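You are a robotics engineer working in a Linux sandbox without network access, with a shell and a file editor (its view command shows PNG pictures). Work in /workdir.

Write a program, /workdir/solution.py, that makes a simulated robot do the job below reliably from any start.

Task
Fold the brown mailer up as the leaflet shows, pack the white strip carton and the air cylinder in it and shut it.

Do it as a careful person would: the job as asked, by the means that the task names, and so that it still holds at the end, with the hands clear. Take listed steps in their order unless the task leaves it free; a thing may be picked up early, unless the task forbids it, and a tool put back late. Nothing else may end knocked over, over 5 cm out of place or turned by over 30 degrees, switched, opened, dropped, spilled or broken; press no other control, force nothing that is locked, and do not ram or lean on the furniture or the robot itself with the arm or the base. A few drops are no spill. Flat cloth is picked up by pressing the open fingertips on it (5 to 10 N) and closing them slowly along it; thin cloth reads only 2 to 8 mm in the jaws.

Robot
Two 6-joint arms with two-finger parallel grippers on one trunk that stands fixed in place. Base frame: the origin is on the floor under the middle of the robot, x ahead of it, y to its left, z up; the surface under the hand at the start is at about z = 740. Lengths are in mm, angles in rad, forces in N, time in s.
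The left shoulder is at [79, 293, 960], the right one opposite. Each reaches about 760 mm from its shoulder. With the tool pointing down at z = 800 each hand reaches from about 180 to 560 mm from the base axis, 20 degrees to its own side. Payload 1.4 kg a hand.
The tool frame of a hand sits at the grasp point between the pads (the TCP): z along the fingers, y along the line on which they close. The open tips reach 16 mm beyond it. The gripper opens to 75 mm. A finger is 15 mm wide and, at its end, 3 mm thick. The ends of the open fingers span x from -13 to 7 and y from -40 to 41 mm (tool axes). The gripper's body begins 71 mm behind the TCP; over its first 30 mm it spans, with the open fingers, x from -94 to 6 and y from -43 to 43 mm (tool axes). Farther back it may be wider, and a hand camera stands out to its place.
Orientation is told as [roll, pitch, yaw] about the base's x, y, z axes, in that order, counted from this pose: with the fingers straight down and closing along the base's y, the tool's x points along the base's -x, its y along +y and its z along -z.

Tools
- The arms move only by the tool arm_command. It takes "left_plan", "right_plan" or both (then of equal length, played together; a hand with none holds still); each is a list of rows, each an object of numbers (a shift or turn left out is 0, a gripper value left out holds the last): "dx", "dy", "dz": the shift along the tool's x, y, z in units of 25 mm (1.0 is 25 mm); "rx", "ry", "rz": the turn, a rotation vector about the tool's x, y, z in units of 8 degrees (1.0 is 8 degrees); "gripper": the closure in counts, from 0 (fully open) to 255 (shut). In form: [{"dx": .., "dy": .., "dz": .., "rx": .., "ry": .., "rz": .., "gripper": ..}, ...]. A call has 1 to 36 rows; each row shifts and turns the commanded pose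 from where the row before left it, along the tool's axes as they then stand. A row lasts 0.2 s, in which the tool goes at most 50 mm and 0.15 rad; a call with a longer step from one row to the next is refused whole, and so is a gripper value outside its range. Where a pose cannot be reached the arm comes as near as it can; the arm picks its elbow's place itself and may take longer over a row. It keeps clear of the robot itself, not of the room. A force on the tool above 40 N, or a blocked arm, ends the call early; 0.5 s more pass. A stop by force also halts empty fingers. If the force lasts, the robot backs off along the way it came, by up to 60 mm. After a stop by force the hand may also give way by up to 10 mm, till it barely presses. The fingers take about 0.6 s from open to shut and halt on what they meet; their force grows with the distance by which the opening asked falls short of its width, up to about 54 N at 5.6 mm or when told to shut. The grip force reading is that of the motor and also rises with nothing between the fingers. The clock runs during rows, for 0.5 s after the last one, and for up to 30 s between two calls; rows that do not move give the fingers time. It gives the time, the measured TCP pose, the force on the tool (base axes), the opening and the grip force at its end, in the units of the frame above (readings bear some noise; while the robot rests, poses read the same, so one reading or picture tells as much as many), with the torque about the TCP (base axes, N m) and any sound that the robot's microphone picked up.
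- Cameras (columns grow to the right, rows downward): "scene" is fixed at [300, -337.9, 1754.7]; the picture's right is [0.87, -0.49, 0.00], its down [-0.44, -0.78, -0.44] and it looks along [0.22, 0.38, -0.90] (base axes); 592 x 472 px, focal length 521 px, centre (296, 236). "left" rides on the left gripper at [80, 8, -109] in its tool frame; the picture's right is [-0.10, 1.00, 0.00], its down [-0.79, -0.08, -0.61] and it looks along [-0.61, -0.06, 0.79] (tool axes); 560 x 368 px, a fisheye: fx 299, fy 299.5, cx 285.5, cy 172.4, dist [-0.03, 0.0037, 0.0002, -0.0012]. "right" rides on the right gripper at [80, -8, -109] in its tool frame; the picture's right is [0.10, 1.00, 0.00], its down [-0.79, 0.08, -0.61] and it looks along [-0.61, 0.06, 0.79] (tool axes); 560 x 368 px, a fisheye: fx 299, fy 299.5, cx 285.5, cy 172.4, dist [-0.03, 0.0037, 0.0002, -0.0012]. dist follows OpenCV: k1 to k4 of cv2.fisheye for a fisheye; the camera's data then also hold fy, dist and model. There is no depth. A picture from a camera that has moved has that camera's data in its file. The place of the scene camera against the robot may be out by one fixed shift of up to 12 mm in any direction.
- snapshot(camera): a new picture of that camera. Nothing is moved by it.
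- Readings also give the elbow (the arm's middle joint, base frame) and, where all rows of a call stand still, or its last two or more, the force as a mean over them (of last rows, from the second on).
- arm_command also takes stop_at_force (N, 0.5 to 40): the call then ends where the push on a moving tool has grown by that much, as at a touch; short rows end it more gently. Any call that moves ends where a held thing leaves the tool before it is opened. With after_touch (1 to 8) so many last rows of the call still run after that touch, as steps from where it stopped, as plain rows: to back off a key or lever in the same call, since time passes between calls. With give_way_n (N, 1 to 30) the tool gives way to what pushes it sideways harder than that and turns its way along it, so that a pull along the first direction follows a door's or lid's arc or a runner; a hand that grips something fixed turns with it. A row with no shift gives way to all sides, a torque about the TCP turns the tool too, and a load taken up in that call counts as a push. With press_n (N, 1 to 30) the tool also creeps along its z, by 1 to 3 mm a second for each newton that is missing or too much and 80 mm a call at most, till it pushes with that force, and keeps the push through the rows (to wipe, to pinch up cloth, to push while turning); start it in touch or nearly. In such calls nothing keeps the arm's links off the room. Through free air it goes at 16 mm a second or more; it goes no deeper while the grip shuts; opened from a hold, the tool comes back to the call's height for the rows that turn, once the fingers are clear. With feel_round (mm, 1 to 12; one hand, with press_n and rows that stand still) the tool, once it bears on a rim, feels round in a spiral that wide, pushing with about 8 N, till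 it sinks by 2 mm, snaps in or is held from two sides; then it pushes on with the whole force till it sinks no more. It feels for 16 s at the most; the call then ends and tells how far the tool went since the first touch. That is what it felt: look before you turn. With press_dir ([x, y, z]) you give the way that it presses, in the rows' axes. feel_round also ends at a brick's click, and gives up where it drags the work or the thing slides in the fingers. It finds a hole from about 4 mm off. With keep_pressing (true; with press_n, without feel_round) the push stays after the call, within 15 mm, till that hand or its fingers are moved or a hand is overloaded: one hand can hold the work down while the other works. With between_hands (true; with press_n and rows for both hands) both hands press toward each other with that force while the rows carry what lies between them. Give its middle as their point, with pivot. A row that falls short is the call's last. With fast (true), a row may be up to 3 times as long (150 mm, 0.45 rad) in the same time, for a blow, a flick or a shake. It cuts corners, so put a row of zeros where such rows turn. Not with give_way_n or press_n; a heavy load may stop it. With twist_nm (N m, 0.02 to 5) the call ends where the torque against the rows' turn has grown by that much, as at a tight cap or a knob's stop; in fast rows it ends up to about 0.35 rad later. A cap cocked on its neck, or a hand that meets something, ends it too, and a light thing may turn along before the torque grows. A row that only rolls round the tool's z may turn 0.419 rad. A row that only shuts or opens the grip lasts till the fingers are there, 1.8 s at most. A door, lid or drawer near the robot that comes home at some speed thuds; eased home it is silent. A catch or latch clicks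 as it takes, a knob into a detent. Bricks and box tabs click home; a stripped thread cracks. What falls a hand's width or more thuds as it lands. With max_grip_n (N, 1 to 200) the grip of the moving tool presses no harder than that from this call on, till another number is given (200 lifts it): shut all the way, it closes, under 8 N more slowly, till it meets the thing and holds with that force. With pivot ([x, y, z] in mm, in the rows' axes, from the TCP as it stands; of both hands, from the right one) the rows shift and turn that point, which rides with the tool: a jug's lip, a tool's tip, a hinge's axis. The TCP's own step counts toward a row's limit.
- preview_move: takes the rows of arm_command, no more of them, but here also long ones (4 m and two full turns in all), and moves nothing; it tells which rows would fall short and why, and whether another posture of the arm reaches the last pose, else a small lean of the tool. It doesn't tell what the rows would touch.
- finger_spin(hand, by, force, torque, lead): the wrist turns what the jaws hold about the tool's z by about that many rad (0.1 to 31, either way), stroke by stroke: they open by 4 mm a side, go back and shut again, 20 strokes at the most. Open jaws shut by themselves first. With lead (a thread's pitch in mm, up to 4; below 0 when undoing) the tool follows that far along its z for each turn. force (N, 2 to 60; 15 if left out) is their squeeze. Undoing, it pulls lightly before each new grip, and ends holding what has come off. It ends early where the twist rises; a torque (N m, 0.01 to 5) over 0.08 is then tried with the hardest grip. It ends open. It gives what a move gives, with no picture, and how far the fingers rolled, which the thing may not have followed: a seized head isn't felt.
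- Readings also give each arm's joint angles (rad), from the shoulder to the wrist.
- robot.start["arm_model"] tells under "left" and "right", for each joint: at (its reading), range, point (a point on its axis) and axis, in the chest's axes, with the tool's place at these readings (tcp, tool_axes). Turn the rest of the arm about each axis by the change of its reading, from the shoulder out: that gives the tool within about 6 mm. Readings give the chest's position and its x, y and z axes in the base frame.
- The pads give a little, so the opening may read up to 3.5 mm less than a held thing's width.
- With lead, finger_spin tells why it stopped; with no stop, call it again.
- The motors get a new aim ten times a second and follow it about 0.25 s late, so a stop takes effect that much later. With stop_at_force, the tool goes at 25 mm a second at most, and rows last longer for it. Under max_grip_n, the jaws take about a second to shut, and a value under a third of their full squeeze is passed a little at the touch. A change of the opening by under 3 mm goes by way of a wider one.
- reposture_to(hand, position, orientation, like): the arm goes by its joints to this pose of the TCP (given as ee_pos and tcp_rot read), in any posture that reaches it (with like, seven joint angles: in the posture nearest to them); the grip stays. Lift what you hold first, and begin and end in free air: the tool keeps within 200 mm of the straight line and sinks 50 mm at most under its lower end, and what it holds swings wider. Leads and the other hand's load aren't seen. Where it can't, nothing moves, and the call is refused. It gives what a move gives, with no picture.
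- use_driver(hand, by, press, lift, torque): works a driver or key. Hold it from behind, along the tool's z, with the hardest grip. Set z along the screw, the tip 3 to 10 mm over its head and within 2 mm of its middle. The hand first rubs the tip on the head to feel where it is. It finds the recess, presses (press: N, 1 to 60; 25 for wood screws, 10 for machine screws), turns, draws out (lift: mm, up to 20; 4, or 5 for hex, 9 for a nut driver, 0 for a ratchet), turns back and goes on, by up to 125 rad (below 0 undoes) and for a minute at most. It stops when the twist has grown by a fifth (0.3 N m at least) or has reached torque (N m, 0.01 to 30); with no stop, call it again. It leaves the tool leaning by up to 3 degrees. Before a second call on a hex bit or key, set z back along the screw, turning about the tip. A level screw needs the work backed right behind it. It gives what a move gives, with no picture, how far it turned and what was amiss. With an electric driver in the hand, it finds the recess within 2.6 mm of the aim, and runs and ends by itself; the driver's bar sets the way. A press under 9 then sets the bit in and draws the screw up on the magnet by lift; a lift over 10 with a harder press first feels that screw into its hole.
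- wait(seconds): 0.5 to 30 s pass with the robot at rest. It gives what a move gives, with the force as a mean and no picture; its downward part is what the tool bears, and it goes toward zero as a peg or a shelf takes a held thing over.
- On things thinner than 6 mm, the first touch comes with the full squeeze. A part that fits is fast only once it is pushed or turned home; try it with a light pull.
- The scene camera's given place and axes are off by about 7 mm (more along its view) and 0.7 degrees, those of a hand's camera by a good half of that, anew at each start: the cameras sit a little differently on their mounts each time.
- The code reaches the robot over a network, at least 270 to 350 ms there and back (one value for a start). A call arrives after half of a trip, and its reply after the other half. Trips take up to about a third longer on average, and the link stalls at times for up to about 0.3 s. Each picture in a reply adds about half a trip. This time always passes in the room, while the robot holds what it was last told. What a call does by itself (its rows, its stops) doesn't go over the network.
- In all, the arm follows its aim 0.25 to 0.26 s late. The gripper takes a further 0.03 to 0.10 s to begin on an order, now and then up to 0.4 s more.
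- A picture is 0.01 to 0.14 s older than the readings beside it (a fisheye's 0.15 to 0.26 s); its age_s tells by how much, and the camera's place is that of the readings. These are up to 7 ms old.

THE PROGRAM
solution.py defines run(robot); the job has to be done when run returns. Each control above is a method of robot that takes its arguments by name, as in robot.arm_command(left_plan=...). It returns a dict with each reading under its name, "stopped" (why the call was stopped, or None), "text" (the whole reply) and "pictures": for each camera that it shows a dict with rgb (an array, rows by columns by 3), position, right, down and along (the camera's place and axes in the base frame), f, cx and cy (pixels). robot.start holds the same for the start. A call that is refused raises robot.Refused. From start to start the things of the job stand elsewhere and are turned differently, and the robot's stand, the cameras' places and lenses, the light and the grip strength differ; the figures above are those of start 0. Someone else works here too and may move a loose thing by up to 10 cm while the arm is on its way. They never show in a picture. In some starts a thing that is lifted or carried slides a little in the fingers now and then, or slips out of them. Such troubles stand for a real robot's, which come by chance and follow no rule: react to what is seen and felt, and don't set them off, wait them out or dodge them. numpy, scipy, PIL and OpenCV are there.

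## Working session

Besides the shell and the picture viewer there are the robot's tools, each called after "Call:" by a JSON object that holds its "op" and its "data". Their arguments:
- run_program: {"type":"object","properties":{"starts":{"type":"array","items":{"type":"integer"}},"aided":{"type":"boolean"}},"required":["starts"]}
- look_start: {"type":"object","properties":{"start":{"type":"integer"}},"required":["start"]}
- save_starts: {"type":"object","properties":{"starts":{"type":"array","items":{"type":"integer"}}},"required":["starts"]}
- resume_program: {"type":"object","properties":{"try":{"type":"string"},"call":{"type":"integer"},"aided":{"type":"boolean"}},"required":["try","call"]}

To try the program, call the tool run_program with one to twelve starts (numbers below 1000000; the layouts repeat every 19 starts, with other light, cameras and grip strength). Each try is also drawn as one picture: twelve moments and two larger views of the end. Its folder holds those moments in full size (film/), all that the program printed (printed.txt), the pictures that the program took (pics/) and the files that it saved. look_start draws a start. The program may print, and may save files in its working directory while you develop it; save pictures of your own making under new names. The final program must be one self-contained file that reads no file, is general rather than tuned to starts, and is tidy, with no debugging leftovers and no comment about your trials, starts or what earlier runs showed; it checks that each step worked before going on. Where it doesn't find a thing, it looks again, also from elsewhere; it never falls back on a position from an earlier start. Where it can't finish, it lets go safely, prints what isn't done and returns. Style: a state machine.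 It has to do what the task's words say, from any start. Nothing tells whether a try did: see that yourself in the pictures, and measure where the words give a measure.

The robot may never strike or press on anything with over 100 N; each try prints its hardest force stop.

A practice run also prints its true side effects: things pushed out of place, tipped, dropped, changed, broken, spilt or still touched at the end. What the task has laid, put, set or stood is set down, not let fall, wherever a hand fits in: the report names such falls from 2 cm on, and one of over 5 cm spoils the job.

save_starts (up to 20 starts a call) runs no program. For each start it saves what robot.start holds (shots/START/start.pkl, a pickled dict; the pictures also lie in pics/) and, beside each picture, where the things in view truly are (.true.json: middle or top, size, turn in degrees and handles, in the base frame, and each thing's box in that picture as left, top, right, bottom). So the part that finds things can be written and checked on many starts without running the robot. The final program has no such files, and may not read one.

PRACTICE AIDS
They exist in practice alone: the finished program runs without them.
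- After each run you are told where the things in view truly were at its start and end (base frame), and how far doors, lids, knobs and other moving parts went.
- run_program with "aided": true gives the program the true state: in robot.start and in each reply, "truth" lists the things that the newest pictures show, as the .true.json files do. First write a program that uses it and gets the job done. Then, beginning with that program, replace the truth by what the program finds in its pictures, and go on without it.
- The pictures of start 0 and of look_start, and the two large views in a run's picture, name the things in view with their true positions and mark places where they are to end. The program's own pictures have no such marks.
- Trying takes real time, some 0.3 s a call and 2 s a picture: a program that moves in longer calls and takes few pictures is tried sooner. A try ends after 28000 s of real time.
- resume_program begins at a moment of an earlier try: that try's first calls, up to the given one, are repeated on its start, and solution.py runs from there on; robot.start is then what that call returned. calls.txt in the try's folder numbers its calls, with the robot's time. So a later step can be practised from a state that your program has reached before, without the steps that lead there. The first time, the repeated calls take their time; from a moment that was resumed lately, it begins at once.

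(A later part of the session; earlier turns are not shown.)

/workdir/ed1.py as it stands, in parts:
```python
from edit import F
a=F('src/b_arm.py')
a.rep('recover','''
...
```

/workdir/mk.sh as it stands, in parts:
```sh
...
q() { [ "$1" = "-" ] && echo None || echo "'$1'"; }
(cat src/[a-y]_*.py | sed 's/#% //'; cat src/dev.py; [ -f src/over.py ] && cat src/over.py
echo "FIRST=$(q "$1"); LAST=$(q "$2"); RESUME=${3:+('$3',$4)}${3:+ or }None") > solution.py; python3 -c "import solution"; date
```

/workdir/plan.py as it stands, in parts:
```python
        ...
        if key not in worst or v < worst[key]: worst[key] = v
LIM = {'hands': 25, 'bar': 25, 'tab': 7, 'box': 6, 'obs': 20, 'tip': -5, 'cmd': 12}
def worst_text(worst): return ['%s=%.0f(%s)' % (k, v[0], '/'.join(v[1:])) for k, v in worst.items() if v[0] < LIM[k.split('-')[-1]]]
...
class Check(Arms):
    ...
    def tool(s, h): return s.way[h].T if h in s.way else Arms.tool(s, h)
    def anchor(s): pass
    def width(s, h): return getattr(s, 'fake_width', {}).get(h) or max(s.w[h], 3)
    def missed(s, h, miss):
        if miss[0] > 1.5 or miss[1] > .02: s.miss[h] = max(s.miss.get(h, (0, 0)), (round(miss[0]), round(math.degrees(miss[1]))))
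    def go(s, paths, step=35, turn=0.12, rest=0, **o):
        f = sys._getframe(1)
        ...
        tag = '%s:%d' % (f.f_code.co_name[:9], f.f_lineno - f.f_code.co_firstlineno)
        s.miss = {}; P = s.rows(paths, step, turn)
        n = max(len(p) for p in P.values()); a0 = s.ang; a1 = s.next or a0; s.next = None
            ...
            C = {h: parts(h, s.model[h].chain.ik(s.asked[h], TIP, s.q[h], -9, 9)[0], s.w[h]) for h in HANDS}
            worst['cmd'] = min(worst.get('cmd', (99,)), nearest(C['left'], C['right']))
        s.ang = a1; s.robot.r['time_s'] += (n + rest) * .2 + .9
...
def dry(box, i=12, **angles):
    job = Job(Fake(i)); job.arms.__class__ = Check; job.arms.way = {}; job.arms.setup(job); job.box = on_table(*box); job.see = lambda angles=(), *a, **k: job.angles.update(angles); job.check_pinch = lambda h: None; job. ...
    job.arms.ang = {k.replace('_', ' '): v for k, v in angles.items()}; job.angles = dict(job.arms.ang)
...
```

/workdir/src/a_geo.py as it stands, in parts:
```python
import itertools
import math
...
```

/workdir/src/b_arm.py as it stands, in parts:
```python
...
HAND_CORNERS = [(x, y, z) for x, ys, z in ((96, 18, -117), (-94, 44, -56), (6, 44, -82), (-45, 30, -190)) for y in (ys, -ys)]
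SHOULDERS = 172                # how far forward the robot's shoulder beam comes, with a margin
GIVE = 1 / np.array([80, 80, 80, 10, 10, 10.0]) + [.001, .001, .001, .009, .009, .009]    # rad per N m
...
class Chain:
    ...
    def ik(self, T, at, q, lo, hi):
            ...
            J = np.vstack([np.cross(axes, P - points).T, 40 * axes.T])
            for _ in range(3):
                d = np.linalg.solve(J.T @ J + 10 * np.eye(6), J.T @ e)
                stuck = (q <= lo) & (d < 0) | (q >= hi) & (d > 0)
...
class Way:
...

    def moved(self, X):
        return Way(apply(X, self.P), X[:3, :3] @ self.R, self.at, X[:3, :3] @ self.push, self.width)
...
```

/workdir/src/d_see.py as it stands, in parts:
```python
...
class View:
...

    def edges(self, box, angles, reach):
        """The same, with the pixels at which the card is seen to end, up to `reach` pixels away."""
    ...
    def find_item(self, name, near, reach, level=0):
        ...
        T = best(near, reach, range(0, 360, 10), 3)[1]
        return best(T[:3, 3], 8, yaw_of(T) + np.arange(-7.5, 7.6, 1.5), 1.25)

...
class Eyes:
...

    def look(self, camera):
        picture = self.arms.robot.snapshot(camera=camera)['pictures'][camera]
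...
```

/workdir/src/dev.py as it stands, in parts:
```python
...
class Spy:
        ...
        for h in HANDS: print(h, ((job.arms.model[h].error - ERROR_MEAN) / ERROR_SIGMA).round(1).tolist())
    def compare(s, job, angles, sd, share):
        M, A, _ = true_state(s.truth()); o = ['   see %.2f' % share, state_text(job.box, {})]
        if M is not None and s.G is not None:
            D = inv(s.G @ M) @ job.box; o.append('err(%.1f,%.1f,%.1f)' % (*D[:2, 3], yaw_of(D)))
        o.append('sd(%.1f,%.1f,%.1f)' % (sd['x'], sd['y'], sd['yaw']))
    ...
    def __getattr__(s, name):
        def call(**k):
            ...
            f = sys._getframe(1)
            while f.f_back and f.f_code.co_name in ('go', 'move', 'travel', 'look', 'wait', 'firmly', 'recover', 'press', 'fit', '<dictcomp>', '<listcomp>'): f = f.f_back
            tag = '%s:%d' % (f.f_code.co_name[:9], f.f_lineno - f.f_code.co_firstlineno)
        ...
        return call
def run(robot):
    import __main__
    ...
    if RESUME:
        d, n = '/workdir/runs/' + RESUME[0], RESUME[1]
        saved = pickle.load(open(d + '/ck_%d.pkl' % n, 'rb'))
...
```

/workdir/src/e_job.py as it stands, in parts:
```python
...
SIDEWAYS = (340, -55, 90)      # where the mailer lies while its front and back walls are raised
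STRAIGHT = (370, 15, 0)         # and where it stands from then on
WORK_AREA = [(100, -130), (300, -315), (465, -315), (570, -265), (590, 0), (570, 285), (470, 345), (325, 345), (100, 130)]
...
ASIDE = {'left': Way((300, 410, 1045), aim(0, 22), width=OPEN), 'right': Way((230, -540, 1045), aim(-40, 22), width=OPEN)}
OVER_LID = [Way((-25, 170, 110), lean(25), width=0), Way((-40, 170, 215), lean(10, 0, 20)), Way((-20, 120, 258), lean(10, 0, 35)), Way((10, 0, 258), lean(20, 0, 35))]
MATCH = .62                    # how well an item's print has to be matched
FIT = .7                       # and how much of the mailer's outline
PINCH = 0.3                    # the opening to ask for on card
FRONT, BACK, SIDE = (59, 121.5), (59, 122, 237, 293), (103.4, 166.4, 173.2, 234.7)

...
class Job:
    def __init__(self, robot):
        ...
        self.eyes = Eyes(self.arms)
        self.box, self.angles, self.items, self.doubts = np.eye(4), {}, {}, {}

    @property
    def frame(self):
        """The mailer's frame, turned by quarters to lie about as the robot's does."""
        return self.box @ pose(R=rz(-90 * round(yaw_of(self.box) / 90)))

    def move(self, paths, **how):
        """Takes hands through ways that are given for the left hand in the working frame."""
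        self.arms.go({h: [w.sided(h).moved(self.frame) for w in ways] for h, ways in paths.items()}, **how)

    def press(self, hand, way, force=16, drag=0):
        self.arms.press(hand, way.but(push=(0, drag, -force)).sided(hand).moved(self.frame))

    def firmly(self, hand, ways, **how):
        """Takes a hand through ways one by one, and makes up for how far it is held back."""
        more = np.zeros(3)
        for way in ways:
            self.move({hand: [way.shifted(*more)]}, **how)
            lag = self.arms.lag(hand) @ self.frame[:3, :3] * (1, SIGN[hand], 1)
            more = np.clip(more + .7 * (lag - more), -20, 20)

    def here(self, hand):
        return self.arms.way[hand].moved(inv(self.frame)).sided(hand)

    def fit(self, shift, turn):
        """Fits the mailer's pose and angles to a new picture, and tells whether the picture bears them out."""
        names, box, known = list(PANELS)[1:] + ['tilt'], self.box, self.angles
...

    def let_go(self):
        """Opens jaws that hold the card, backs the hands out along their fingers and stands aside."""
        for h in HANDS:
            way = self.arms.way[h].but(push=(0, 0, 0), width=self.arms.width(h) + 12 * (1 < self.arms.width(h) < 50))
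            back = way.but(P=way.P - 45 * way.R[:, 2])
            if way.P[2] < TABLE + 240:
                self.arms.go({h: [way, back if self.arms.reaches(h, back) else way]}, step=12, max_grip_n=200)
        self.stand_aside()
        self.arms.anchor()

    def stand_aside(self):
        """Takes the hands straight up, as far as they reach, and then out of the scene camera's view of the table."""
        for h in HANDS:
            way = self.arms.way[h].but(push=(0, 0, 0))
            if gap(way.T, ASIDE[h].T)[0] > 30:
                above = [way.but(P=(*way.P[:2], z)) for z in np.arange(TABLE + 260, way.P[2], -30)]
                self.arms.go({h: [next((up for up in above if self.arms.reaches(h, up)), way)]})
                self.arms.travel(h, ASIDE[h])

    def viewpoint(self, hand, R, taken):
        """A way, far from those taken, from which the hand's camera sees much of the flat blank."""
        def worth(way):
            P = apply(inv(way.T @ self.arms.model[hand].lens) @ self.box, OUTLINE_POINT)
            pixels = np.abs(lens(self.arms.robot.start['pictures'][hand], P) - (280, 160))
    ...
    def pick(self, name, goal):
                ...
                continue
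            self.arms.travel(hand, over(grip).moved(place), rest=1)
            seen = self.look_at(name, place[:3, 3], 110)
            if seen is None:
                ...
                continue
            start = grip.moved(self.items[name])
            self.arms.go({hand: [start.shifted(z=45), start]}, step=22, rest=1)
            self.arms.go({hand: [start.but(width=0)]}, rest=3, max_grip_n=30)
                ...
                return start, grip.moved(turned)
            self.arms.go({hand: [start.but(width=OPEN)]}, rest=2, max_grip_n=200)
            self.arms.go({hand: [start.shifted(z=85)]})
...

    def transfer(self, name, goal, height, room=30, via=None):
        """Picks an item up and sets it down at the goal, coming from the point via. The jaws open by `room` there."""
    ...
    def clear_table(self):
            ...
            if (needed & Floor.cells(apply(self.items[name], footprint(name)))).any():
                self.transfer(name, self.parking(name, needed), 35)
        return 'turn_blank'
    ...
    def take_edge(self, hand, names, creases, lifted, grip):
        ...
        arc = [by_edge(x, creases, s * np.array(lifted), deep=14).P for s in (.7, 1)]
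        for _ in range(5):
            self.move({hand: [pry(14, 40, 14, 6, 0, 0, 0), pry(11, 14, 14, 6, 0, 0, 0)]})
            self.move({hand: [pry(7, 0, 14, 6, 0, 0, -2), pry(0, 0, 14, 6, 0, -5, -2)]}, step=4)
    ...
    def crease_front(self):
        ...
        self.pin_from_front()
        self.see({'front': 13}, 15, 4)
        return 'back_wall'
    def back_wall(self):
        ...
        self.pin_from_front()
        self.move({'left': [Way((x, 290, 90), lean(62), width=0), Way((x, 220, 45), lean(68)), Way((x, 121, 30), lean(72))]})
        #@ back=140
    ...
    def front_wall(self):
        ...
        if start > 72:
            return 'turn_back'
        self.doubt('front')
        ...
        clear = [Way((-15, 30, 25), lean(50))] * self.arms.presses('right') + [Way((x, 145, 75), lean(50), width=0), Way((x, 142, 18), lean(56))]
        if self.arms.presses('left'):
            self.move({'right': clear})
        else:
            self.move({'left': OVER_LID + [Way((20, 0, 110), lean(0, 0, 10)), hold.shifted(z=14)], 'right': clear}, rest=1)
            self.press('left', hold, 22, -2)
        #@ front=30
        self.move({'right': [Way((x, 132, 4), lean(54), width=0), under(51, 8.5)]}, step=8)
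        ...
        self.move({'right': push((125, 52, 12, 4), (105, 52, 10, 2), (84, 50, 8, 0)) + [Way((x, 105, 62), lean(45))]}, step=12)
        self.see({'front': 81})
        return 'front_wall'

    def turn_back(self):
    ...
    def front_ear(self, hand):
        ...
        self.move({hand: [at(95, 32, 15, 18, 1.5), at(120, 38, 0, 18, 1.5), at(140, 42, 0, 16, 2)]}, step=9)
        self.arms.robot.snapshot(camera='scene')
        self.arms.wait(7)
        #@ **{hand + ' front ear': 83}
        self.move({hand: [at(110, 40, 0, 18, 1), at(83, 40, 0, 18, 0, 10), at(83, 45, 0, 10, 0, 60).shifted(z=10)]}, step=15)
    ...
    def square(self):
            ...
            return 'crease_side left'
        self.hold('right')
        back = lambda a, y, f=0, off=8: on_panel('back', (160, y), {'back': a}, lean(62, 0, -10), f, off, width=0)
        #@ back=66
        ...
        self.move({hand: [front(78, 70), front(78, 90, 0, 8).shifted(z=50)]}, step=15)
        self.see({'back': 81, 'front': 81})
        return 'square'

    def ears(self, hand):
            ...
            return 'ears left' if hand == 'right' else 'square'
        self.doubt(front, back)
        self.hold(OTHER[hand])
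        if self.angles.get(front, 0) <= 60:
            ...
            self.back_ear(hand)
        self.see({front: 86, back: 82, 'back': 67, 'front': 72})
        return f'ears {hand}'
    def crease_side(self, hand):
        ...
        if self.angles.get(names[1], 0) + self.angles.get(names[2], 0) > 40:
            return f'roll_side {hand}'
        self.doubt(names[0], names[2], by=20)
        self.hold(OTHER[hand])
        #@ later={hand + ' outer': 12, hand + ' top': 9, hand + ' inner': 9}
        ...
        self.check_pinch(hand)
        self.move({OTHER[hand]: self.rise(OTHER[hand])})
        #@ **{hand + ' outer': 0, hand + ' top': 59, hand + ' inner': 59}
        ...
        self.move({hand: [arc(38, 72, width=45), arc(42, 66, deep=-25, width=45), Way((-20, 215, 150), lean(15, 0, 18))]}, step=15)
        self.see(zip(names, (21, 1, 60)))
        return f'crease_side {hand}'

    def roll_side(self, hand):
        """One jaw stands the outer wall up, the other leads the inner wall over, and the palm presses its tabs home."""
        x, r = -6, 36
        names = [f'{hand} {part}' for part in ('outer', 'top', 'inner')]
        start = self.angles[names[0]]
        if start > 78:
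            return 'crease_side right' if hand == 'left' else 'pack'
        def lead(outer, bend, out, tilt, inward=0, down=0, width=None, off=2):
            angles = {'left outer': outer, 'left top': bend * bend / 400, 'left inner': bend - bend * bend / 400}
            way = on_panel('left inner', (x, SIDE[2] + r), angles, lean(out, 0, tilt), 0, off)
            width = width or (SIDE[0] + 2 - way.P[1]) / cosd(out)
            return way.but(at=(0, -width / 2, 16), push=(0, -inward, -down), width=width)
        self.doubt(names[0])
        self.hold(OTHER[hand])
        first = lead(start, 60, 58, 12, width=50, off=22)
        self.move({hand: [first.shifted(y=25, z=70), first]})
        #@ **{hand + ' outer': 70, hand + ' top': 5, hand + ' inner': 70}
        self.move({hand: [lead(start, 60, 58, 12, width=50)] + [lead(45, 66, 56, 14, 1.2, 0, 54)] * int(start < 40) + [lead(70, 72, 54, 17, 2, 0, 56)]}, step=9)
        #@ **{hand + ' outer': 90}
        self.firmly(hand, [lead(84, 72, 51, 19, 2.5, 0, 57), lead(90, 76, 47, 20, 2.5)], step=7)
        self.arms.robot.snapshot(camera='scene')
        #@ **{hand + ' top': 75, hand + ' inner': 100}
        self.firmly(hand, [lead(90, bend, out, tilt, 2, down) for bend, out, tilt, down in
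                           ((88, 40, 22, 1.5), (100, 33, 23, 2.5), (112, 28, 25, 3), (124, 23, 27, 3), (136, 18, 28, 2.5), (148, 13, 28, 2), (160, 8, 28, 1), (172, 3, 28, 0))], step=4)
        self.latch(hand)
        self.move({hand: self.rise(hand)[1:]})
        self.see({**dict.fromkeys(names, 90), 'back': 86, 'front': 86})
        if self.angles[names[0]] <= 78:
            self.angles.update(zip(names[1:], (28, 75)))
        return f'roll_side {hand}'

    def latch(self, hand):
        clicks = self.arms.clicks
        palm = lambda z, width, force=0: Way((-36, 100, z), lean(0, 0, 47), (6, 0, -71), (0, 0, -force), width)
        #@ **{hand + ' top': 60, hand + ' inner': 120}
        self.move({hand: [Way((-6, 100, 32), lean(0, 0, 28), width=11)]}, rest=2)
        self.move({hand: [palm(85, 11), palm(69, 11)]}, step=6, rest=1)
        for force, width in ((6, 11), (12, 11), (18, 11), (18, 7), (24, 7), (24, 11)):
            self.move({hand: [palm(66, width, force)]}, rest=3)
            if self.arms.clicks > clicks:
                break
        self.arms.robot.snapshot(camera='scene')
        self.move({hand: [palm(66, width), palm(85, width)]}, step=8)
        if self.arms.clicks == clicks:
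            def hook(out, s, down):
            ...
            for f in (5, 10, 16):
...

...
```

```bash
cd /workdir; cp -r src old/src_056; cat > /tmp/e1.py <<'E'
import sys; sys.path.insert(0,'/workdir')
from edit import F
g=F('src/a_geo.py'); g.sub('import itertools','import collections\nimport itertools'); g.save()
d=F('src/d_see.py')
d.sub("return best(T[:3, 3], 8, yaw_of(T)", "return best(T[:3, 3], 26, yaw_of(T)")
d.sub('''    def edges(self, box, angles, reach):''','''    def shown(self, box, angles):
        """The share of the silhouette that no arm hides."""
        return sample(np.uint8(self.free), self.rim(box, angles)[2][None]).mean()

    def edges(self, box, angles, reach):''')
d.sub('''    def look(self, camera):''','''    def shade(self, balls):
        """The share of the table that these balls hide from the scene camera."""
        eye, balls = self.scene[:3, 3], np.array(balls)
        rays = [unit(np.subtract((x, y, TABLE), eye)) for x in range(200, 601, 25) for y in range(-400, 401, 25)]
        return np.mean([(np.linalg.norm(np.cross(balls[:, :3] - eye, ray), axis=1) < balls[:, 3]).any() for ray in rays])

    def look(self, camera):''')
d.save()

f=F()
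f.sub("STRAIGHT = (370, 15, 0) ","STRAIGHT = (385, 15, 0) ")
f.sub("MATCH = .62 ","MATCH = .72 ")
f.sub("OVER_LID = [","SWINGS = {'left': (0, 30, 60), 'right': (0, -30)}      # how much farther out an arm may swing from there\nOVER_LID = [")
f.sub("        self.box, self.angles, self.items, self.doubts = np.eye(4), {}, {}, {}\n",
'''        self.box, self.angles, self.items, self.doubts = np.eye(4), {}, {}, {}
        self.latched = set()

    def work(self):
        """Runs the states. After trouble the hands let go, the mailer is looked at anew and the state is tried again."""
        state, visits, upset = 'survey', collections.Counter(), False
        while state != 'done' and visits[state] < VISITS:
            visits[state] += 1
            try:
                if upset:
                    self.let_go()
                    if state != 'survey':
                        self.see(shift=20, turn=8)
                state, upset = self.step(state), False
            except (Trouble, self.arms.robot.Refused) as trouble:
                print(f'{state}: {trouble}')
                upset = True
        try:
            self.stand_aside() if state == 'done' else self.let_go()
        except (Trouble, self.arms.robot.Refused) as trouble:
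            print(f'The hands may not be clear: {trouble}')
        print('The mailer is packed and shut.' if state == 'done' else 'Not done: ' + ', '.join(STATES[STATES.index(state):]))

    def step(self, state):
        name, *what = state.split()
        return getattr(self, name)(*what)
''')
f.sub("FRONT, BACK, SIDE =","""VISITS = 10                    # how often a state is entered at most
STATES = ['survey', 'clear_table', 'turn_blank', 'crease_back', 'crease_front', 'back_wall', 'front_wall', 'turn_back',
          'ears right', 'ears left', 'square', 'crease_side left', 'roll_side left', 'crease_side right', 'roll_side right',
          'pack carton', 'pack cylinder', 'wing left', 'wing right', 'tuck']
FRONT, BACK, SIDE =""")
f.rep('fit','''
    def fit(self, view, known, shift, turn, scale=1):
        """Fits the mailer to a view, from about these angles. Gives the share of its outline that is borne out, its pose and its angles."""
        names = list(PANELS)[1:] + ['tilt']
        sigma = np.array([scale * self.doubts.get(n, 7 * (n in known)) or 1.5 * (n in PANELS) for n in names])
        mean = np.array([known.get(n, 0) for n in names])
        flat = lambda u: self.box @ pose((scale * shift * u[0], scale * shift * u[1], 0), rz(scale * turn * u[2]))
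        state = lambda u: (flat(u) @ about((59, 0, 0), (0, 1, 0), abs(sigma[-1] * u[-1])), dict(zip(names, mean + sigma * u[3:])))
        u, covariance, share = settle([view], state, 3 + len(names))
        angles = state(u)[1]
        #% self.arms.robot.compare(flat(u), angles, dict(zip(['x', 'y', 'yaw'] + names, np.sqrt(np.diag(covariance)) * np.r_[shift, shift, turn, sigma])), share)
        return share, flat(u), {n: angles[n] for n in PANELS if n in known or n in self.doubts}
''')
f.rep('see','''
    def see(self, *guesses, shift=10, turn=3):
        """Looks at the mailer, whose angles should now be as in one of the guesses. In doubt, looks again with the arms away."""
        guesses = [{**self.angles, **guess} for guess in guesses or [{}]]
        self.angles = guesses[0]
        for look, scales in ((lambda: self.eyes.look('scene'), [1]), (self.overview, [1, 2, 4])):
            view = look()
            for scale in scales if look == self.overview or view.shown(self.box, self.angles) > .45 else []:
                share, box, angles = max((self.fit(view, guess, shift, turn, scale) for guess in guesses), key=lambda fit: fit[0])
                if share > FIT:
                    self.box, self.angles, self.doubts = box, angles, {}
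                    return
        raise Trouble('the mailer does not look as it should')

    def overview(self):
        """A picture of the scene camera, for which each arm swings out to where it hides least."""
        self.stand_aside()
        arcs = {}
        for h in HANDS:
            turns = [about(self.arms.model[h].root[:3, 3], (0, 0, 1), deg) for deg in SWINGS[h]]
            balls = np.array(self.eyes.limbs(h))
            shades = [self.eyes.shade(np.c_[apply(X, balls[:, :3]), balls[:, 3]]) + .03 * k for k, X in enumerate(turns)]
            arcs[h] = [ASIDE[h].moved(X) for X in turns[:np.argmin(shades) + 1]]
        arcs = {h: arc for h, arc in arcs.items() if len(arc) > 1}
        if arcs:
            self.arms.go(arcs, rest=1)
        view = self.eyes.look('scene')
        if arcs:
            self.arms.go({h: arc[::-1] for h, arc in arcs.items()})
        return view
''')
f.rep('let_go','''
    def let_go(self):
        """Opens jaws that hold the card, backs the hands out along their fingers and stands aside."""
        for h in HANDS:
            way = self.arms.way[h].by_tip().but(width=self.arms.width(h) + 12 * (1 < self.arms.width(h) < 55))
            back = way.but(P=way.P - 45 * way.R[:, 2])
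            if way.P[2] < TABLE + 240:
                self.arms.go({h: [way, back if self.arms.reaches(h, back) else way]}, step=12, max_grip_n=200)
        self.stand_aside()
        self.arms.anchor()
''')
f.rep('stand_aside','''
    def stand_aside(self):
        """Takes the hands up over the lid, and then out of the scene camera's view of the table."""
        for h in HANDS:
            way = self.arms.way[h].by_tip()
            if gap(way.T, ASIDE[h].T)[0] > 30:
                x, y, z = way.P
                straight = [way.but(P=(x, y, top)) for top in np.arange(TABLE + 260, z, -30)]
                tilted = [way.but(P=(max(x, 300), y, max(z, TABLE + 260)), R=ry(-tilt) @ way.R) for tilt in (0, 15, 30)]
                first = next((up for up in straight if self.arms.reaches(h, up)), way)
                self.arms.go({h: [first, next((up for up in tilted if self.arms.reaches(h, up)), first)]})
                self.arms.travel(h, ASIDE[h])
''')
f.sub('''        self.stand_aside()
        scene = self.eyes.look('scene')
        box = scene.find_blank()''','''        scene = self.overview()
        box = scene.find_blank()''')
f.sub('''        self.stand_aside()
        view = self.eyes.look('scene')
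        value, place''','''        view = self.overview()
        value, place''')
f.sub("for _ in range(5):\n            self.move({hand: [pry(14","for _ in range(3):\n            self.move({hand: [pry(14")
f.sub("self.see({'front': 13}, 15, 4)","self.see({'front': 13}, shift=15, turn=4)")
f.sub("[Way((x, 290, 90), lean(62), width=0), Way((x, 220, 45), lean(68)), Way((x, 121, 30), lean(72))]",
      "[Way((x, 295, 150), lean(50), width=0), Way((x, 290, 60), lean(70)), Way((x, 220, 32), lean(73)), Way((x, 121, 25), lean(74))]")
f.sub('''        if self.arms.presses('left'):
            self.move({'right': clear})
        else:
            self.move({'left': OVER_LID + [Way((20, 0, 110), lean(0, 0, 10)), hold.shifted(z=14)], 'right': clear}, rest=1)
            self.press('left', hold, 22, -2)
''','''        self.move({'left': OVER_LID + [Way((20, 0, 110), lean(0, 0, 10)), hold.shifted(z=14)], 'right': clear}, rest=1)
        self.press('left', hold, 22, -2)
''')
f.sub('''        self.see({'front': 81})
        return 'front_wall'
''','''        self.move({'left': [hold, Way((35, 5, 130), lean(0, 0, 15)), *OVER_LID[:1:-1], Way((-60, 330, 200), lean(0, 0, 10))],
                   'right': [Way((-10, 140, 95), lean(25))]})
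        self.see({'front': 81}, {'front': start})
        self.arms.anchor()
        return 'front_wall'
''')
f.rep('turn_back','''
    def slide(self, goal, heading=90):
        """Takes the mailer by its front wall and slides it to the goal."""
        slant = 90 - self.angles['front']
        grip = lambda box, width=PINCH: Way((-59 - 38 * sind(slant), 0, 38), ry(-slant) @ aim(heading), width=width).moved(box)
        self.arms.go({'right': [Way((-115, 0, 100), aim(min(heading, 0)), width=40).moved(self.box), grip(self.box, 40).shifted(z=55), grip(self.box, 40)]}, rest=1)
        self.arms.go({'right': [grip(self.box)]}, rest=1)
        self.check_pinch('right')
        #@ M=goal
        self.arms.go({'right': [grip(blend(self.box, goal, s)) for s in (.25, .5, .75, 1)]}, step=15, turn=.08)
        self.box = goal
        self.arms.go({'right': [grip(goal, 40)]}, rest=1)
        self.arms.go({'right': [grip(goal, 40).shifted(z=55), Way((-115, 0, 100), aim(0)).moved(goal)]})

    def turn_back(self):
        """Slides the mailer round till the lid is on the far side."""
        goal = on_table(*STRAIGHT)
        if gap(self.box, goal)[0] < 12 and abs(yaw_of(self.box)) < 4:
            return 'ears right'
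        if yaw_of(self.box) > 60:
            self.slide(blend(self.box, goal, .5), -90)
        else:
            self.slide(goal)
        self.see()
        return 'turn_back'
''')
f.rep('rise','''
    def rise(self, *hands):
        """Takes hands out of the box and to their own sides."""
        paths = {}
        for h in hands:
            now = self.here(h).by_tip()
            paths[h] = [now, now.but(P=(now.P[0] - 25, now.P[1] + 12, 95)) if now.P[2] < 90 else now, BESIDE]
        if any(gap(path[0].T, BESIDE.T)[0] > 20 for path in paths.values()):
            self.move(paths)

    def review(self, *guesses):
        """Ends a step: takes both hands off the mailer and looks at it."""
        self.rise(*HANDS)
        self.see(*guesses)

    def ready(self):
        """Begins a step: brings both hands beside the mailer, and the mailer back to its place if it has wandered."""
        self.rise(*HANDS)
        x, y = self.box[:2, 3] - STRAIGHT[:2]
        if not (-20 < x < 30 and abs(y) < 28 and abs(yaw_of(self.box)) < 7) and self.angles.get('lid', 0) < 20:
            self.slide(on_table(*STRAIGHT))
            self.review()
            self.rise(*HANDS)
        self.arms.anchor()
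''')
f.sub("SWINGS = {","BESIDE = Way((-45, 200, 130), lean(20, 0, 15))\nSWINGS = {")
f.rep('hold','''
    def hold(self, hand, x=-14, z=CARD):
        """Pins the base to the table, through what lies on it up to the height z."""
        way = Way((x, 8 - z / 3, z), lean(23 - z / 5, 0, 22), (6.5, 3, 16), width=0)
        self.move({hand: [way.but(P=(-45, 150, 110)), way.but(P=(x - 26, 20, 95)), way.shifted(z=14)]})
        self.press(hand, way)
''')
f.sub('''        self.hold('right')
        back = lambda''','''        self.ready()
        self.hold('right')
        back = lambda''')
f.sub('''        self.see({'back': 81, 'front': 81})
        return 'square'
''','''        self.review({'back': 81, 'front': 81})
        return 'crease_side left' if self.angles['back'] > 75 else 'square'
''')
f.sub('''        self.doubt(front, back)
''','''        self.ready()
        self.doubt(front, back)
''')
f.sub("self.see({front: 86, back: 82, 'back': 67, 'front': 72})","self.review({front: 86, back: 82, 'back': 67, 'front': 72})")
f.sub('''        self.doubt(names[0], names[2], by=20)
''','''        self.ready()
        self.doubt(names[0], names[2], by=20)
''')
f.sub("self.move({OTHER[hand]: self.rise(OTHER[hand])})","self.rise(OTHER[hand])")
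f.sub("self.see(zip(names, (21, 1, 60)))","self.review(dict(zip(names, (21, 1, 60))))")
f.s=f.s.replace("        self.arms.robot.snapshot(camera='scene')\n        self.arms.wait(7)\n        #@ **{hand + ' front ear'","        self.arms.wait(7)\n        #@ **{hand + ' front ear'").replace("        self.arms.robot.snapshot(camera='scene')\n        self.arms.wait(7)\n        #@ **{hand + ' back ear'","        self.arms.wait(7)\n        #@ **{hand + ' back ear'")
f.rep('roll_side','''
    def roll_side(self, hand):
        """One jaw stands the outer wall up, the other leads the inner wall over, and the palm presses its tabs home."""
        x, r = 20, 36
        names = [f'{hand} {part}' for part in ('outer', 'top', 'inner')]
        start = self.angles[names[0]]
        if start > 78:
            return 'crease_side right' if hand == 'left' else 'pack carton'
        def lead(outer, bend, out, tilt, inward=0, down=0, width=None, off=2):
            angles = {'left outer': outer, 'left top': bend * bend / 400, 'left inner': bend - bend * bend / 400}
            way = on_panel('left inner', (x, SIDE[2] + r), angles, lean(out, 0, tilt), 0, off)
            width = width or (SIDE[0] + 2 - way.P[1]) / cosd(out)
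            return way.but(at=(0, -width / 2, 16), push=(0, -inward, -down), width=width)
        self.ready()
        self.doubt(names[0])
        self.hold(OTHER[hand])
        first = lead(start, 60, 58, 18, width=50, off=22)
        self.move({hand: [first.shifted(-30, 25, 70), first]})
        #@ **{hand + ' outer': 70, hand + ' top': 5, hand + ' inner': 70}
        self.move({hand: [lead(start, 60, 58, 18, width=50)] + [lead(45, 66, 56, 22, 1.2, 0, 54)] * int(start < 40) + [lead(70, 72, 54, 26, 2, 0, 56)]}, step=9)
        #@ **{hand + ' outer': 90}
        self.firmly(hand, [lead(84, 72, 51, 30, 2.5, 0, 57), lead(90, 76, 47, 32, 2.5)], step=7)
        #@ **{hand + ' top': 64, hand + ' inner': 96}
        self.firmly(hand, [lead(90, bend, out, tilt, 2, down) for bend, out, tilt, down in
                           ((88, 40, 34, 1.5), (100, 33, 36, 2.5), (112, 28, 37, 3), (124, 23, 38, 3), (136, 18, 38, 2.5), (148, 13, 38, 2), (160, 8, 38, 1))], step=4)
        self.move({hand: [lead(90, 161, 6, 38)]}, step=4)
        self.rise(OTHER[hand])
        self.latch(hand)
        self.review({**dict.fromkeys(names, 90), 'back': 85, 'front': 85}, dict(zip(names, (52, 37, 73))))
        return f'roll_side {hand}'
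''')
f.rep('latch','''
    def latch(self, hand):
        """Squeezes the double wall lightly, which brings the tabs over their slots, and presses on its top till they click."""
        clicks = self.arms.clicks
        palm = lambda z, width, force=0: Way((-38, 100, z), lean(0, 0, 47), (6, 0, -71), (0, 0, -force), width)
        #@ **{hand + ' top': 60, hand + ' inner': 120}
        self.move({hand: [palm(92, 15)]}, step=5, retries=8)
        self.move({hand: [palm(70, 15), palm(70, 9.5)]}, step=6, rest=2, retries=8)
        for force, width in ((6, 9.5), (12, 9.5), (18, 9.5), (24, 9.5), (28, 9.5), (28, 8.8), (28, 10.2), (28, 9.2)):
            self.move({hand: [palm(66, width, force)]}, rest=3, retries=8)
            #@ **{hand + ' top': 90, hand + ' inner': 90}
            if self.arms.clicks > clicks:
                break
        #% self.arms.robot.snapshot(camera='scene')
        self.move({hand: [palm(66, width), palm(75, width)]}, step=8, retries=8)
        self.move({hand: [palm(75, 28)]}, rest=2)
        self.move({hand: [palm(100, 28), Way((-10, 100, 100), lean(0, 0, 35))]}, step=20)
''')
f.sub("        self.latched = set()\n","")
f.rep('flap','')
f.rep('tuck','')
f.save()
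b=F('src/b_arm.py')
b.sub('''    def moved(self, X):''','''    def by_tip(self):
        """The same pose, told by the fingertips and without its push."""
        return Way(apply(self.T, TIP), self.R, width=self.width)

    def moved(self, X):''')
b.save()
E
python3 /tmp/e1.py; grep -n "def holds" -A75 src/e_job.py | head -5
```

```text
230:    def holds(self, name, goal):
231-        """The best grip on an item (in its own frame) with which it can be set at the goal, and its pose there."""
232-        hand, place = ITEM_HAND[name], self.items[name]
233-        grips = [(abs(shift) + abs(tilt), Way((shift, 0, 7), aim(heading, tilt))) for heading in (0, 180)
234-                 for shift in (0, -20, 20, -40, 40) for tilt in (0, 15, -15, 30, -30, 42) if abs(shift) < ITEMS[name][0] / 3]
```

```bash
cd /workdir; cat > /tmp/e2.py <<'E'
import sys; sys.path.insert(0,'/workdir')
from edit import F
f=F()
f.rep('holds','''
    def fits(self, way):
        """Whether a hand stays clear of the mailer's side walls, once they stand."""
        x, y, z = np.abs(apply(inv(self.box) @ way.T, HAND_EDGES)).T
        return 'left outer' not in self.angles or not ((x < 65) & (88 < y) & (y < 112) & (z < 74)).any()

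    def corners(self, name):
        """An item's corners in the mailer's frame."""
        return apply(inv(self.box) @ self.items[name], footprint(name))

    def inside(self, name):
        return bool((np.abs(self.corners(name)[:, :2]) < (64, 100)).all())

    def holds(self, name, goal):
        """The best grip on an item (in its own frame) with which it can be set at the goal, and its pose there."""
        hand, place = ITEM_HAND[name], self.items[name]
        grips = [(abs(shift) + abs(tilt), Way((shift, 0, 7), aim(heading, tilt))) for heading in (0, 180)
                 for shift in (0, -20, 20, -40, 40) for tilt in (0, 15, -15, 30, -30, 42) if abs(shift) < ITEMS[name][0] / 3]
        options = [(cost + 15 * (self.eyes.risk(grip.moved(place)) + self.eyes.risk(grip.moved(T))), grip, T)
                   for cost, grip in grips for T in (goal, goal @ pose(R=rz(180)))]
        for _, grip, T in sorted(options, key=lambda option: option[0]):
            ways = grip.moved(place), over(grip).moved(place), grip.moved(T), grip.moved(T).shifted(z=85)
            if all(self.fits(way) and self.arms.reaches(hand, way) for way in ways):
                return grip, T
        return None, None
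''')
f.sub("            start = grip.moved(self.items[name])\n            self.arms.go({hand: [start.shifted(z=45), start]}, step=22, rest=1)",
      "            start, wide = grip.moved(self.items[name]), ITEMS[name][1] + 14 if self.inside(name) else OPEN\n            self.arms.go({hand: [start.but(width=wide).shifted(z=45), start]}, step=22, rest=1)")
f.sub("self.arms.go({hand: [start.but(width=OPEN)]}, rest=2, max_grip_n=200)","self.arms.go({hand: [start.but(width=wide)]}, rest=2, max_grip_n=200)")
f.sub("            self.arms.travel(hand, over(grip).moved(place), rest=1)\n","            self.arms.travel(hand, over(grip).moved(place), rest=1)\n")
f.rep('transfer','''
    def set_down(self, name, way, room):
        """Lowers a held item the last bit, opens the jaws by `room` and lifts the hand."""
        hand = ITEM_HAND[name]
        self.arms.go({hand: [way.but(push=(0, 0, -2))]}, step=8, rest=1)
        self.arms.go({hand: [way.but(width=min(ITEMS[name][1] + room, OPEN))]}, rest=2, max_grip_n=200)
        self.arms.go({hand: [way.shifted(z=30), way.shifted(z=95)]}, step=20)

    def bare_between(self, name, goal):
        """Whether an item would pass over bare table alone on its way to the goal."""
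        swept = Floor.cells(*[apply(blend(self.items[name], goal, s), footprint(name, 8)) for s in np.linspace(0, 1, 15)])
        return self.eyes.clear(Floor.POINTS[swept]).mean() > .99 and not (swept & Floor.cells(apply(self.box, [(x, y, 0) for x, y in band(-75, 75, 115)]))).any()

    def transfer(self, name, goal, via=None):
        """Picks an item up and sets it down at the goal. Into the mailer it goes from the point via, over the side wall."""
        hand = ITEM_HAND[name]
        for _ in range(6):
            start, end = self.pick(name, goal)
            stop = end if via is None else end.but(P=(*via[:2], end.P[2]))
            low = 35 if via is None or self.bare_between(name, stop.T @ inv(start.T) @ self.items[name]) else 85
            high = low if via is None else 85
            try:
                self.arms.go({hand: [start.shifted(z=low)]}, step=30, keep=True)
                self.arms.travel(hand, stop.shifted(z=low), keep=True)
                self.arms.go({hand: [stop.shifted(z=high), end.shifted(z=high), end.shifted(z=14)]}, step=25, keep=True)
                if self.arms.width(hand) > ITEMS[name][1] - 6:
                    self.items[name] = goal
                    return self.set_down(name, end, 30 if via is None else 8)
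            except Slip:
                pass
            except Trouble:
                if abs(self.arms.width(hand) - ITEMS[name][1]) < 6:
                    self.arms.go({hand: [self.arms.way[hand].but(P=(*self.arms.way[hand].P[:2], start.P[2] + 85))]})
                    self.arms.travel(hand, start.shifted(z=85))
                    self.set_down(name, start, 30)
                raise
            self.find(name)
            self.arms.anchor()
        raise Trouble(f'the {name} keeps slipping out of the jaws')
''')
f.sub("self.transfer(name, self.parking(name, needed), 35)","self.transfer(name, self.parking(name, needed))")
f.rep('pack','''
    def pack(self, name):
        """Sets an item down in the mailer. The carton, which comes first, is then pushed to the back wall."""
        hand, (place, front) = ITEM_HAND[name], PACKING[name]
        if self.inside(name) and self.corners(name)[:, 0].min() > front:
            return 'pack cylinder' if name == 'carton' else 'wing left'
        self.ready()
        finger = lambda x, y, z, push=0, width=0: Way((x, y, z), lean(0, -90, 0, 8), push=(push, 0, 0), width=width)
        if not (name == 'carton' and self.inside(name) and self.corners(name)[:, 0].min() > -35):
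            self.transfer(name, self.box @ place, apply(self.box, (-10, 230 * SIGN[hand], 0)))
        if name == 'carton':
            x = self.corners(name)[:, 0].min() - 15
            self.arms.travel(hand, finger(x, 0, 95).sided(hand).moved(self.box))
            self.move({hand: [finger(x, 0, 12)]}, step=20)
            self.move({hand: [finger(7, 0, 12, .5)]}, step=8, rest=1)
            self.move({hand: [finger(-8, 0, 14), finger(-10, 0, 95)]}, step=25)
            self.items[name] = self.box @ pose((32, 0, 0), rz(90))
        self.arms.travel(hand, finger(-10, 45, 110, width=OPEN).sided(hand).moved(self.box), rest=1)
        seen = self.look_at(name, self.items[name][:3, 3], 60, CARD)
        self.review()
        if seen is None:
            self.find(name)
        else:
            self.items[name] = seen
        return f'pack {name}'
''')
f.sub("MATCH = ","""# Where each item is set down in the mailer, and how far forward it may end. The carton is set down aslant, for the wrist to clear the lid.
PACKING = {'carton': (pose((8, 0, CARD + 4), ry(-10) @ rz(90)), 1), 'cylinder': (pose((-18, 0, CARD), rz(90)), -48)}
FLAP_GRIP = Way((275, 72, CARD / 2), ry(90) @ lean(66, -90), width=0)      # as the blank lies flat
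WEDGE = (33, 27)               # how far from the flap's crease the jaws bear on the flap and on the lid
MATCH = """)
f.sub('''        self.doubt(f'{hand} wing')
        self.hold(OTHER[hand], CARD + ITEMS['cylinder'][2])
''','''        if self.angles.get(f'{hand} wing', 0) > 62:
            return 'wing right' if hand == 'left' else 'tuck'
        self.ready()
        self.doubt(f'{hand} wing')
        self.hold(OTHER[hand], -18, CARD + ITEMS['cylinder'][2])
''')
f.sub('''        self.see({f'{hand} wing': 80})
        return 'wing right' if hand == 'left' else 'flap'
''','''        self.review({f'{hand} wing': 80}, {f'{hand} wing': 30})
        return f'wing {hand}'
''')
f.s=f.s.replace("        self.arms.robot.snapshot(camera='scene')\n","")
f.add('''
    def lid_pose(self, total):
        """The lid's pose when it has turned by this much from flat, together with the back wall."""
        return panel_poses({**self.angles, 'lid': total - self.angles['back']})['lid']

    def bend_flap(self):
        """Takes the tuck flap by its left end and bends it past square. The lid comes a little way forward with it."""
        lid, flap = self.angles['back'] + self.angles.get('lid', 0), self.angles.get('flap', 0)
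        def grip(lid, flap, out=0, along=0, ahead=0, width=0):
            way = FLAP_GRIP.shifted(y=out).moved(about((237, 0, CARD / 2), (0, -1, 0), flap))
            return way.but(push=(-along, 0, ahead), width=width).moved(self.lid_pose(lid))
        self.move({'left': [grip(lid, flap, 110, width=40).shifted(x=-50), grip(lid, flap, 50, width=40), grip(lid, flap, width=40)]}, step=25, rest=1)
        self.move({'left': [grip(lid, flap)]}, rest=1)
        self.check_pinch('left')
        #@ flap=104, lid=108 - self.angles['back']
        self.move({'left': [grip(lid, flap, along=4)] + [grip(lid + (108 - lid) * a, flap + (106 - flap) * b, along=4.5, ahead=ahead) for a, b, ahead in
                            ((.45, .15, 0), (.55, .35, 0), (.6, .55, 0), (.7, .75, 0), (1, 1, 1))]}, step=7, turn=.08, rest=2, retries=6)
        self.check_pinch('left')

    def held_angles(self):
        """The angles of the lid and the flap, as told by the left hand that holds the flap."""
        T = inv(self.box) @ self.arms.tool('left') @ inv(FLAP_GRIP.T)
        x, _, z = apply(T, (237, 72, CARD / 2)) - apply(self.lid_pose(0), (122, 0, CARD / 2))
        total = math.degrees(math.atan2(z, x))
        return {'lid': total - self.angles['back'], 'flap': (math.degrees(math.atan2(T[2, 0], T[0, 0])) - total - 3) % 360}

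    def take_wedge(self):
        """The right hand takes the bent flap and the lid together, like a wedge, and the left one lets go. Gives the way on the flat lid."""
        self.doubt('lid', 'flap', by=7)
        share, box, _ = self.fit(self.eyes.look('scene'), {**self.angles, **self.held_angles()}, 10, 3)
        self.box = box if share > .6 else self.box
        self.angles.update(self.held_angles())
        #% print('held', self.angles['lid'], self.angles['flap'])
        self.doubt('lid', 'flap')
        lid = self.lid_pose(self.angles['back'] + self.angles['lid'])
        front = apply(about((237, 0, CARD / 2), (0, -1, 0), self.angles['flap']), (237 + WEDGE[0], 0, 0))
        x, _, z = (237 - WEDGE[1], 0, 0) - front
        wedge = Way(front + (x / 2, 0, z / 2), ry(-math.degrees(math.atan2(z, x))) @ lean(6, -90), (3, 0, 16), width=math.hypot(x, z) + 26)
        above = wedge.moved(lid).shifted(z=50)
        self.move({'right': [above.but(P=(-30, 150, 230), R=lean(15, -45, 10)), above]})
        self.move({'right': [wedge.moved(lid)]}, step=15, rest=2)
        self.move({'right': [wedge.moved(lid).but(width=0)]}, rest=6, max_grip_n=5)
        #% self.arms.robot.snapshot(camera='scene')
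        if abs(self.arms.width('right') - math.hypot(x, z)) > 14:
            raise Trouble('the flap and the lid are not between the jaws')
        wedge = wedge.but(width=self.arms.width('right') - 3.2)
        self.move({'right': [wedge.moved(lid)]}, rest=1)
        self.move({'right': [wedge.moved(lid)]}, rest=1, max_grip_n=200)
        self.arms.sync('left')
        left = self.here('left')
        away = lambda far: left.but(P=left.P + left.R @ (0, 3.5, -far), width=10)
        pressed = [wedge.but(push=(-3.5, 0, 2)).moved(lid)]
        self.move({'left': [left, away(0)], 'right': pressed}, rest=2, retries=6)
        self.move({'left': [away(45), away(45).shifted(y=70)], 'right': pressed}, step=12, retries=6)
        #% self.arms.robot.snapshot(camera='scene')
        return wedge

    def press_lid(self, total, tilt=0, width=64, down=0):
        """The tip of the right hand's far jaw on the lid."""
        P = apply(self.lid_pose(total), (237 - WEDGE[1], 0, 0))
        return Way(P, ry(-tilt) @ lean(6, -90), (3, width / 2, 16), (0, 0, -down), width)

    def tuck(self):
        """Carries the wedge of lid and flap down till the flap is behind the front wall, frees the flap and presses the lid home."""
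        if self.angles['back'] + self.angles.get('lid', 0) > 168:
            return 'done'
        self.ready()
        self.doubt('lid', 'flap')
        self.bend_flap()
        wedge = self.take_wedge()
        carry = lambda total, along: wedge.but(push=(-along, 0, 2)).moved(self.lid_pose(total))
        #@ lid=135 - self.angles['back']
        self.move({'right': [carry(122, 3), carry(135, 2.5)]}, step=6, retries=6)
        #% self.arms.robot.snapshot(camera='scene')
        #@ lid=160 - self.angles['back']
        self.move({'right': [carry(147, 2), carry(157, 1.5)]}, step=6, rest=1, retries=6)
        more = np.clip(self.arms.lag('right')[2], -15, 5)
        self.move({'right': [carry(160, 1.5).shifted(z=more)]}, step=5, rest=1, retries=6)
        #% self.arms.robot.snapshot(camera='scene')
        #@ flap=92, lid=163 - self.angles['back']
        self.move({'right': [self.press_lid(*row).shifted(z=more) for row in ((160, 33, wedge.width + 8, 2.5), (163, 20, wedge.width + 17, 2.5))]}, step=5, retries=6)
        #% self.arms.robot.snapshot(camera='scene')
        #@ flap=84, lid=181 - self.angles['back']
        self.move({'right': [self.press_lid(169, 6, 64, 3), self.press_lid(176, 0, 64, 5), self.press_lid(182, 0, 64, 9)]}, step=5, retries=6)
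        #% self.arms.robot.snapshot(camera='scene')
        self.arms.wait(10)
        self.move({'right': [self.press_lid(181), self.press_lid(181).shifted(z=30)]}, step=4)
        self.arms.wait(5)
        self.review({'lid': 178 - self.angles['back'], 'flap': 84, 'left wing': 90, 'right wing': 90}, {'lid': 52, 'flap': 58})
        return 'tuck'
''')
f.save()
b=F('src/b_arm.py')
b.sub("SHOULDERS = ","HAND_EDGES = np.vstack([np.linspace(a, b, 12) for a, b in (((-8, 0, 16), (-94, 0, -56)), ((6, 0, 16), (6, 0, -82)))])\nSHOULDERS = ")
b.save()
d=F('src/dev.py')
d.sub("def compare(s, job, angles, sd, share):","def compare(s, box, angles, sd, share):")
d.sub("state_text(job.box, {})]","state_text(box, {})]"); d.sub("D = inv(s.G @ M) @ job.box","D = inv(s.G @ M) @ box")
d.sub("('go', 'move', 'travel', 'look', 'wait', 'firmly', 'recover', 'press', 'fit', '<dictcomp>', '<listcomp>')","('go', 'move', 'travel', 'look', 'wait', 'firmly', 'recover', 'press', 'fit', '<dictcomp>', '<listcomp>', '<lambda>')")
i=d.s.index('def run(robot):')
d.s=d.s[:i]+'''class Stop(Exception): pass
def run(robot):
    global print
    spy = Spy(robot); job = Job(spy); spy.job = job; step = job.step; quiet = print
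    def marked(state):
        a = job.arms
        print('==', spy.n, state, 't=%.0f' % a.reading['time_s'], time.strftime('%H:%M:%S')); spy.state = state
        if state == LAST or a.reading['time_s'] > TMAX: raise Stop
        try: return step(state)
        except (Trouble, robot.Refused):
            e = sys.exc_info(); print('TROUBLE', spy.n, state, str(e[1])[:100], [(f.name, f.lineno) for f in traceback.extract_tb(e[2])][2:5], loud=True)
            raise
    job.step = marked
    try:
        try: job.work()
        except Stop: pass
        print('END', spy.state, 't=%.0f' % job.arms.reading['time_s'], spy.last, loud=True)
    except Exception:
        e = sys.exc_info(); print('ERROR', repr(e[1]), [(f.name, f.lineno) for f in traceback.extract_tb(e[2])], loud=True)
    finally:
        pickle.dump(spy.log, open('log.pkl', 'wb'))
TMAX = 1500
'''
d.save()
E
python3 /tmp/e2.py; ./mk.sh - -
python3 - <<'E'
s=open('/workdir/plan.py').read()
s=s.replace("job.see = lambda angles=(), *a, **k: job.angles.update(angles);","job.see = lambda angles=(), *a, **k: job.angles.update(angles); job.fit = lambda *a: (0, None, None); job.eyes.look = lambda c: None; job.eyes.clear = lambda P, m=0: np.ones(len(P), bool);")
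s=s.replace("    def anchor(s): pass\n","    def anchor(s): pass\n    def sync(s, h):\n        if h in s.way: s.way[h] = s.way[h].by_tip()\n        else: Arms.sync(s, h)\n")
s=s.replace("            worst['cmd'] =","            worst['cam-cam'] = min(worst.get('cam-cam', (999,)), *[(round(apply(s.asked[h], HAND_CORNERS)[:, 0].min()), h) for h in HANDS])\n            worst['cmd'] =").replace("'cmd': 12}","'cmd': 12, 'cam': 200}")
s=s.replace("        s.miss = {}; P = s.rows","        if o.get('max_grip_n') == 5: paths = {h: [w.but(width=41) for w in p] for h, p in paths.items()}\n        s.miss = {}; P = s.rows")
open('/workdir/plan.py','w').write(s)
E
cat > p1.py <<'E'
from plan import *
j=dry(STRAIGHT,back=84,front=84,lid=7,left_front_ear=90,left_back_ear=90,right_front_ear=90,right_back_ear=90,left_outer=90,left_top=90,left_inner=90,right_outer=90,right_top=90,right_inner=90)
j.arms.quiet=True; j.rise(*HANDS); j.arms.quiet=False
j.firmly=lambda h,w,**k: j.move({h:w},**k)
play(j,'wing left')
print([(i,f[0]) for i,f in enumerate(j.arms.frames) if f[0][:4] in ('bend','take','tuck')])
j.arms.show(eval(sys.argv[1]),views=((-150,-480,130),),cols=4)
E
python3 p1.py '[26,27,28,29]'
```

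```text
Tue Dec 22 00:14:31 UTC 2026
== wing left 4
 2   8.3 hold:4       cam-cam=195(right)
 3  13.0 wing:12      cam-cam=195(right)
 4  15.7 wing:14      cam-cam=195(right)
 5  18.8 <lambda>:0   l-box=3(finger-/lid) cam-cam=195(right)
 6  20.1 wing:17      l-box=2(finger-/lid) cam-cam=195(right)
 7  30.4 wing:20      cam-cam=195(right)
== wing left 36
== wing right 36
10  40.5 hold:4       cam-cam=194(left)
11  45.2 wing:12      cam-cam=194(left)
12  47.9 wing:14      cam-cam=194(left)
13  51.0 <lambda>:0   r-box=3(finger+/lid) cam-cam=194(left) r-q6=0.18
14  52.3 wing:17      r-box=2(finger+/lid) cam-cam=194(left) r-q6=0.16
15  62.6 wing:20      cam-cam=194(left) r-q6=0.16
== wing right 68
== tuck 68
17  73.0 bend_flap:6  l-q6=0.16
19  81.4 bend_flap:10 MISS left (2, 29) l-q6=0.03
20  85.3 take_wedg:13 MISS right (1, 14) r-q4=0.03
21  87.4 take_wedg:14 MISS right (1, 12) r-q4=0.03
22  89.7 take_wedg:15 MISS right (1, 8) r-q4=0.03
23  91.0 take_wedg:20 MISS right (1, 8) r-q4=0.03
24  92.3 take_wedg:21 MISS right (1, 8) r-q4=0.03
25  94.4 take_wedg:26 MISS left (2, 29) MISS right (1, 8) l-q6=0.03 r-q4=0.03
26  97.3 take_wedg:27 l-bar=24(wrist/bar) MISS left (6, 33) MISS right (1, 8) l-q6=0.03 r-q4=0.03
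27 100.0 tuck:10      l-bar=24(wrist/bar) MISS right (0, 5) r-q4=0.03
28 102.5 tuck:13      l-bar=24(wrist/bar)
29 104.0 tuck:15      l-bar=24(wrist/bar) cam-cam=199(right)
30 105.5 tuck:18      l-bar=24(wrist/bar)
31 108.0 tuck:21      l-bar=24(wrist/bar)
32 121.5 tuck:24      l-bar=24(wrist/bar)
33 137.4 rise:7       l-bar=24(wrist/bar) cam-cam=184(left) MISS left (25, 180) l-q6=0.03 l-jump=2.27
== tuck 137
[(17, 'bend_flap:6'), (18, 'bend_flap:7'), (19, 'bend_flap:10'), (20, 'take_wedg:13'), (21, 'take_wedg:14'), (22, 'take_wedg:15'), (23, 'take_wedg:20'), (24, 'take_wedg:21'), (25, 'take_wedg:26'), (26, 'take_wedg:27'), (27, 'tuck:10'), (28, 'tuck:13'), (29, 'tuck:15'), (30, 'tuck:18'), (31, 'tuck:21'), (32, 'tuck:24')]
```

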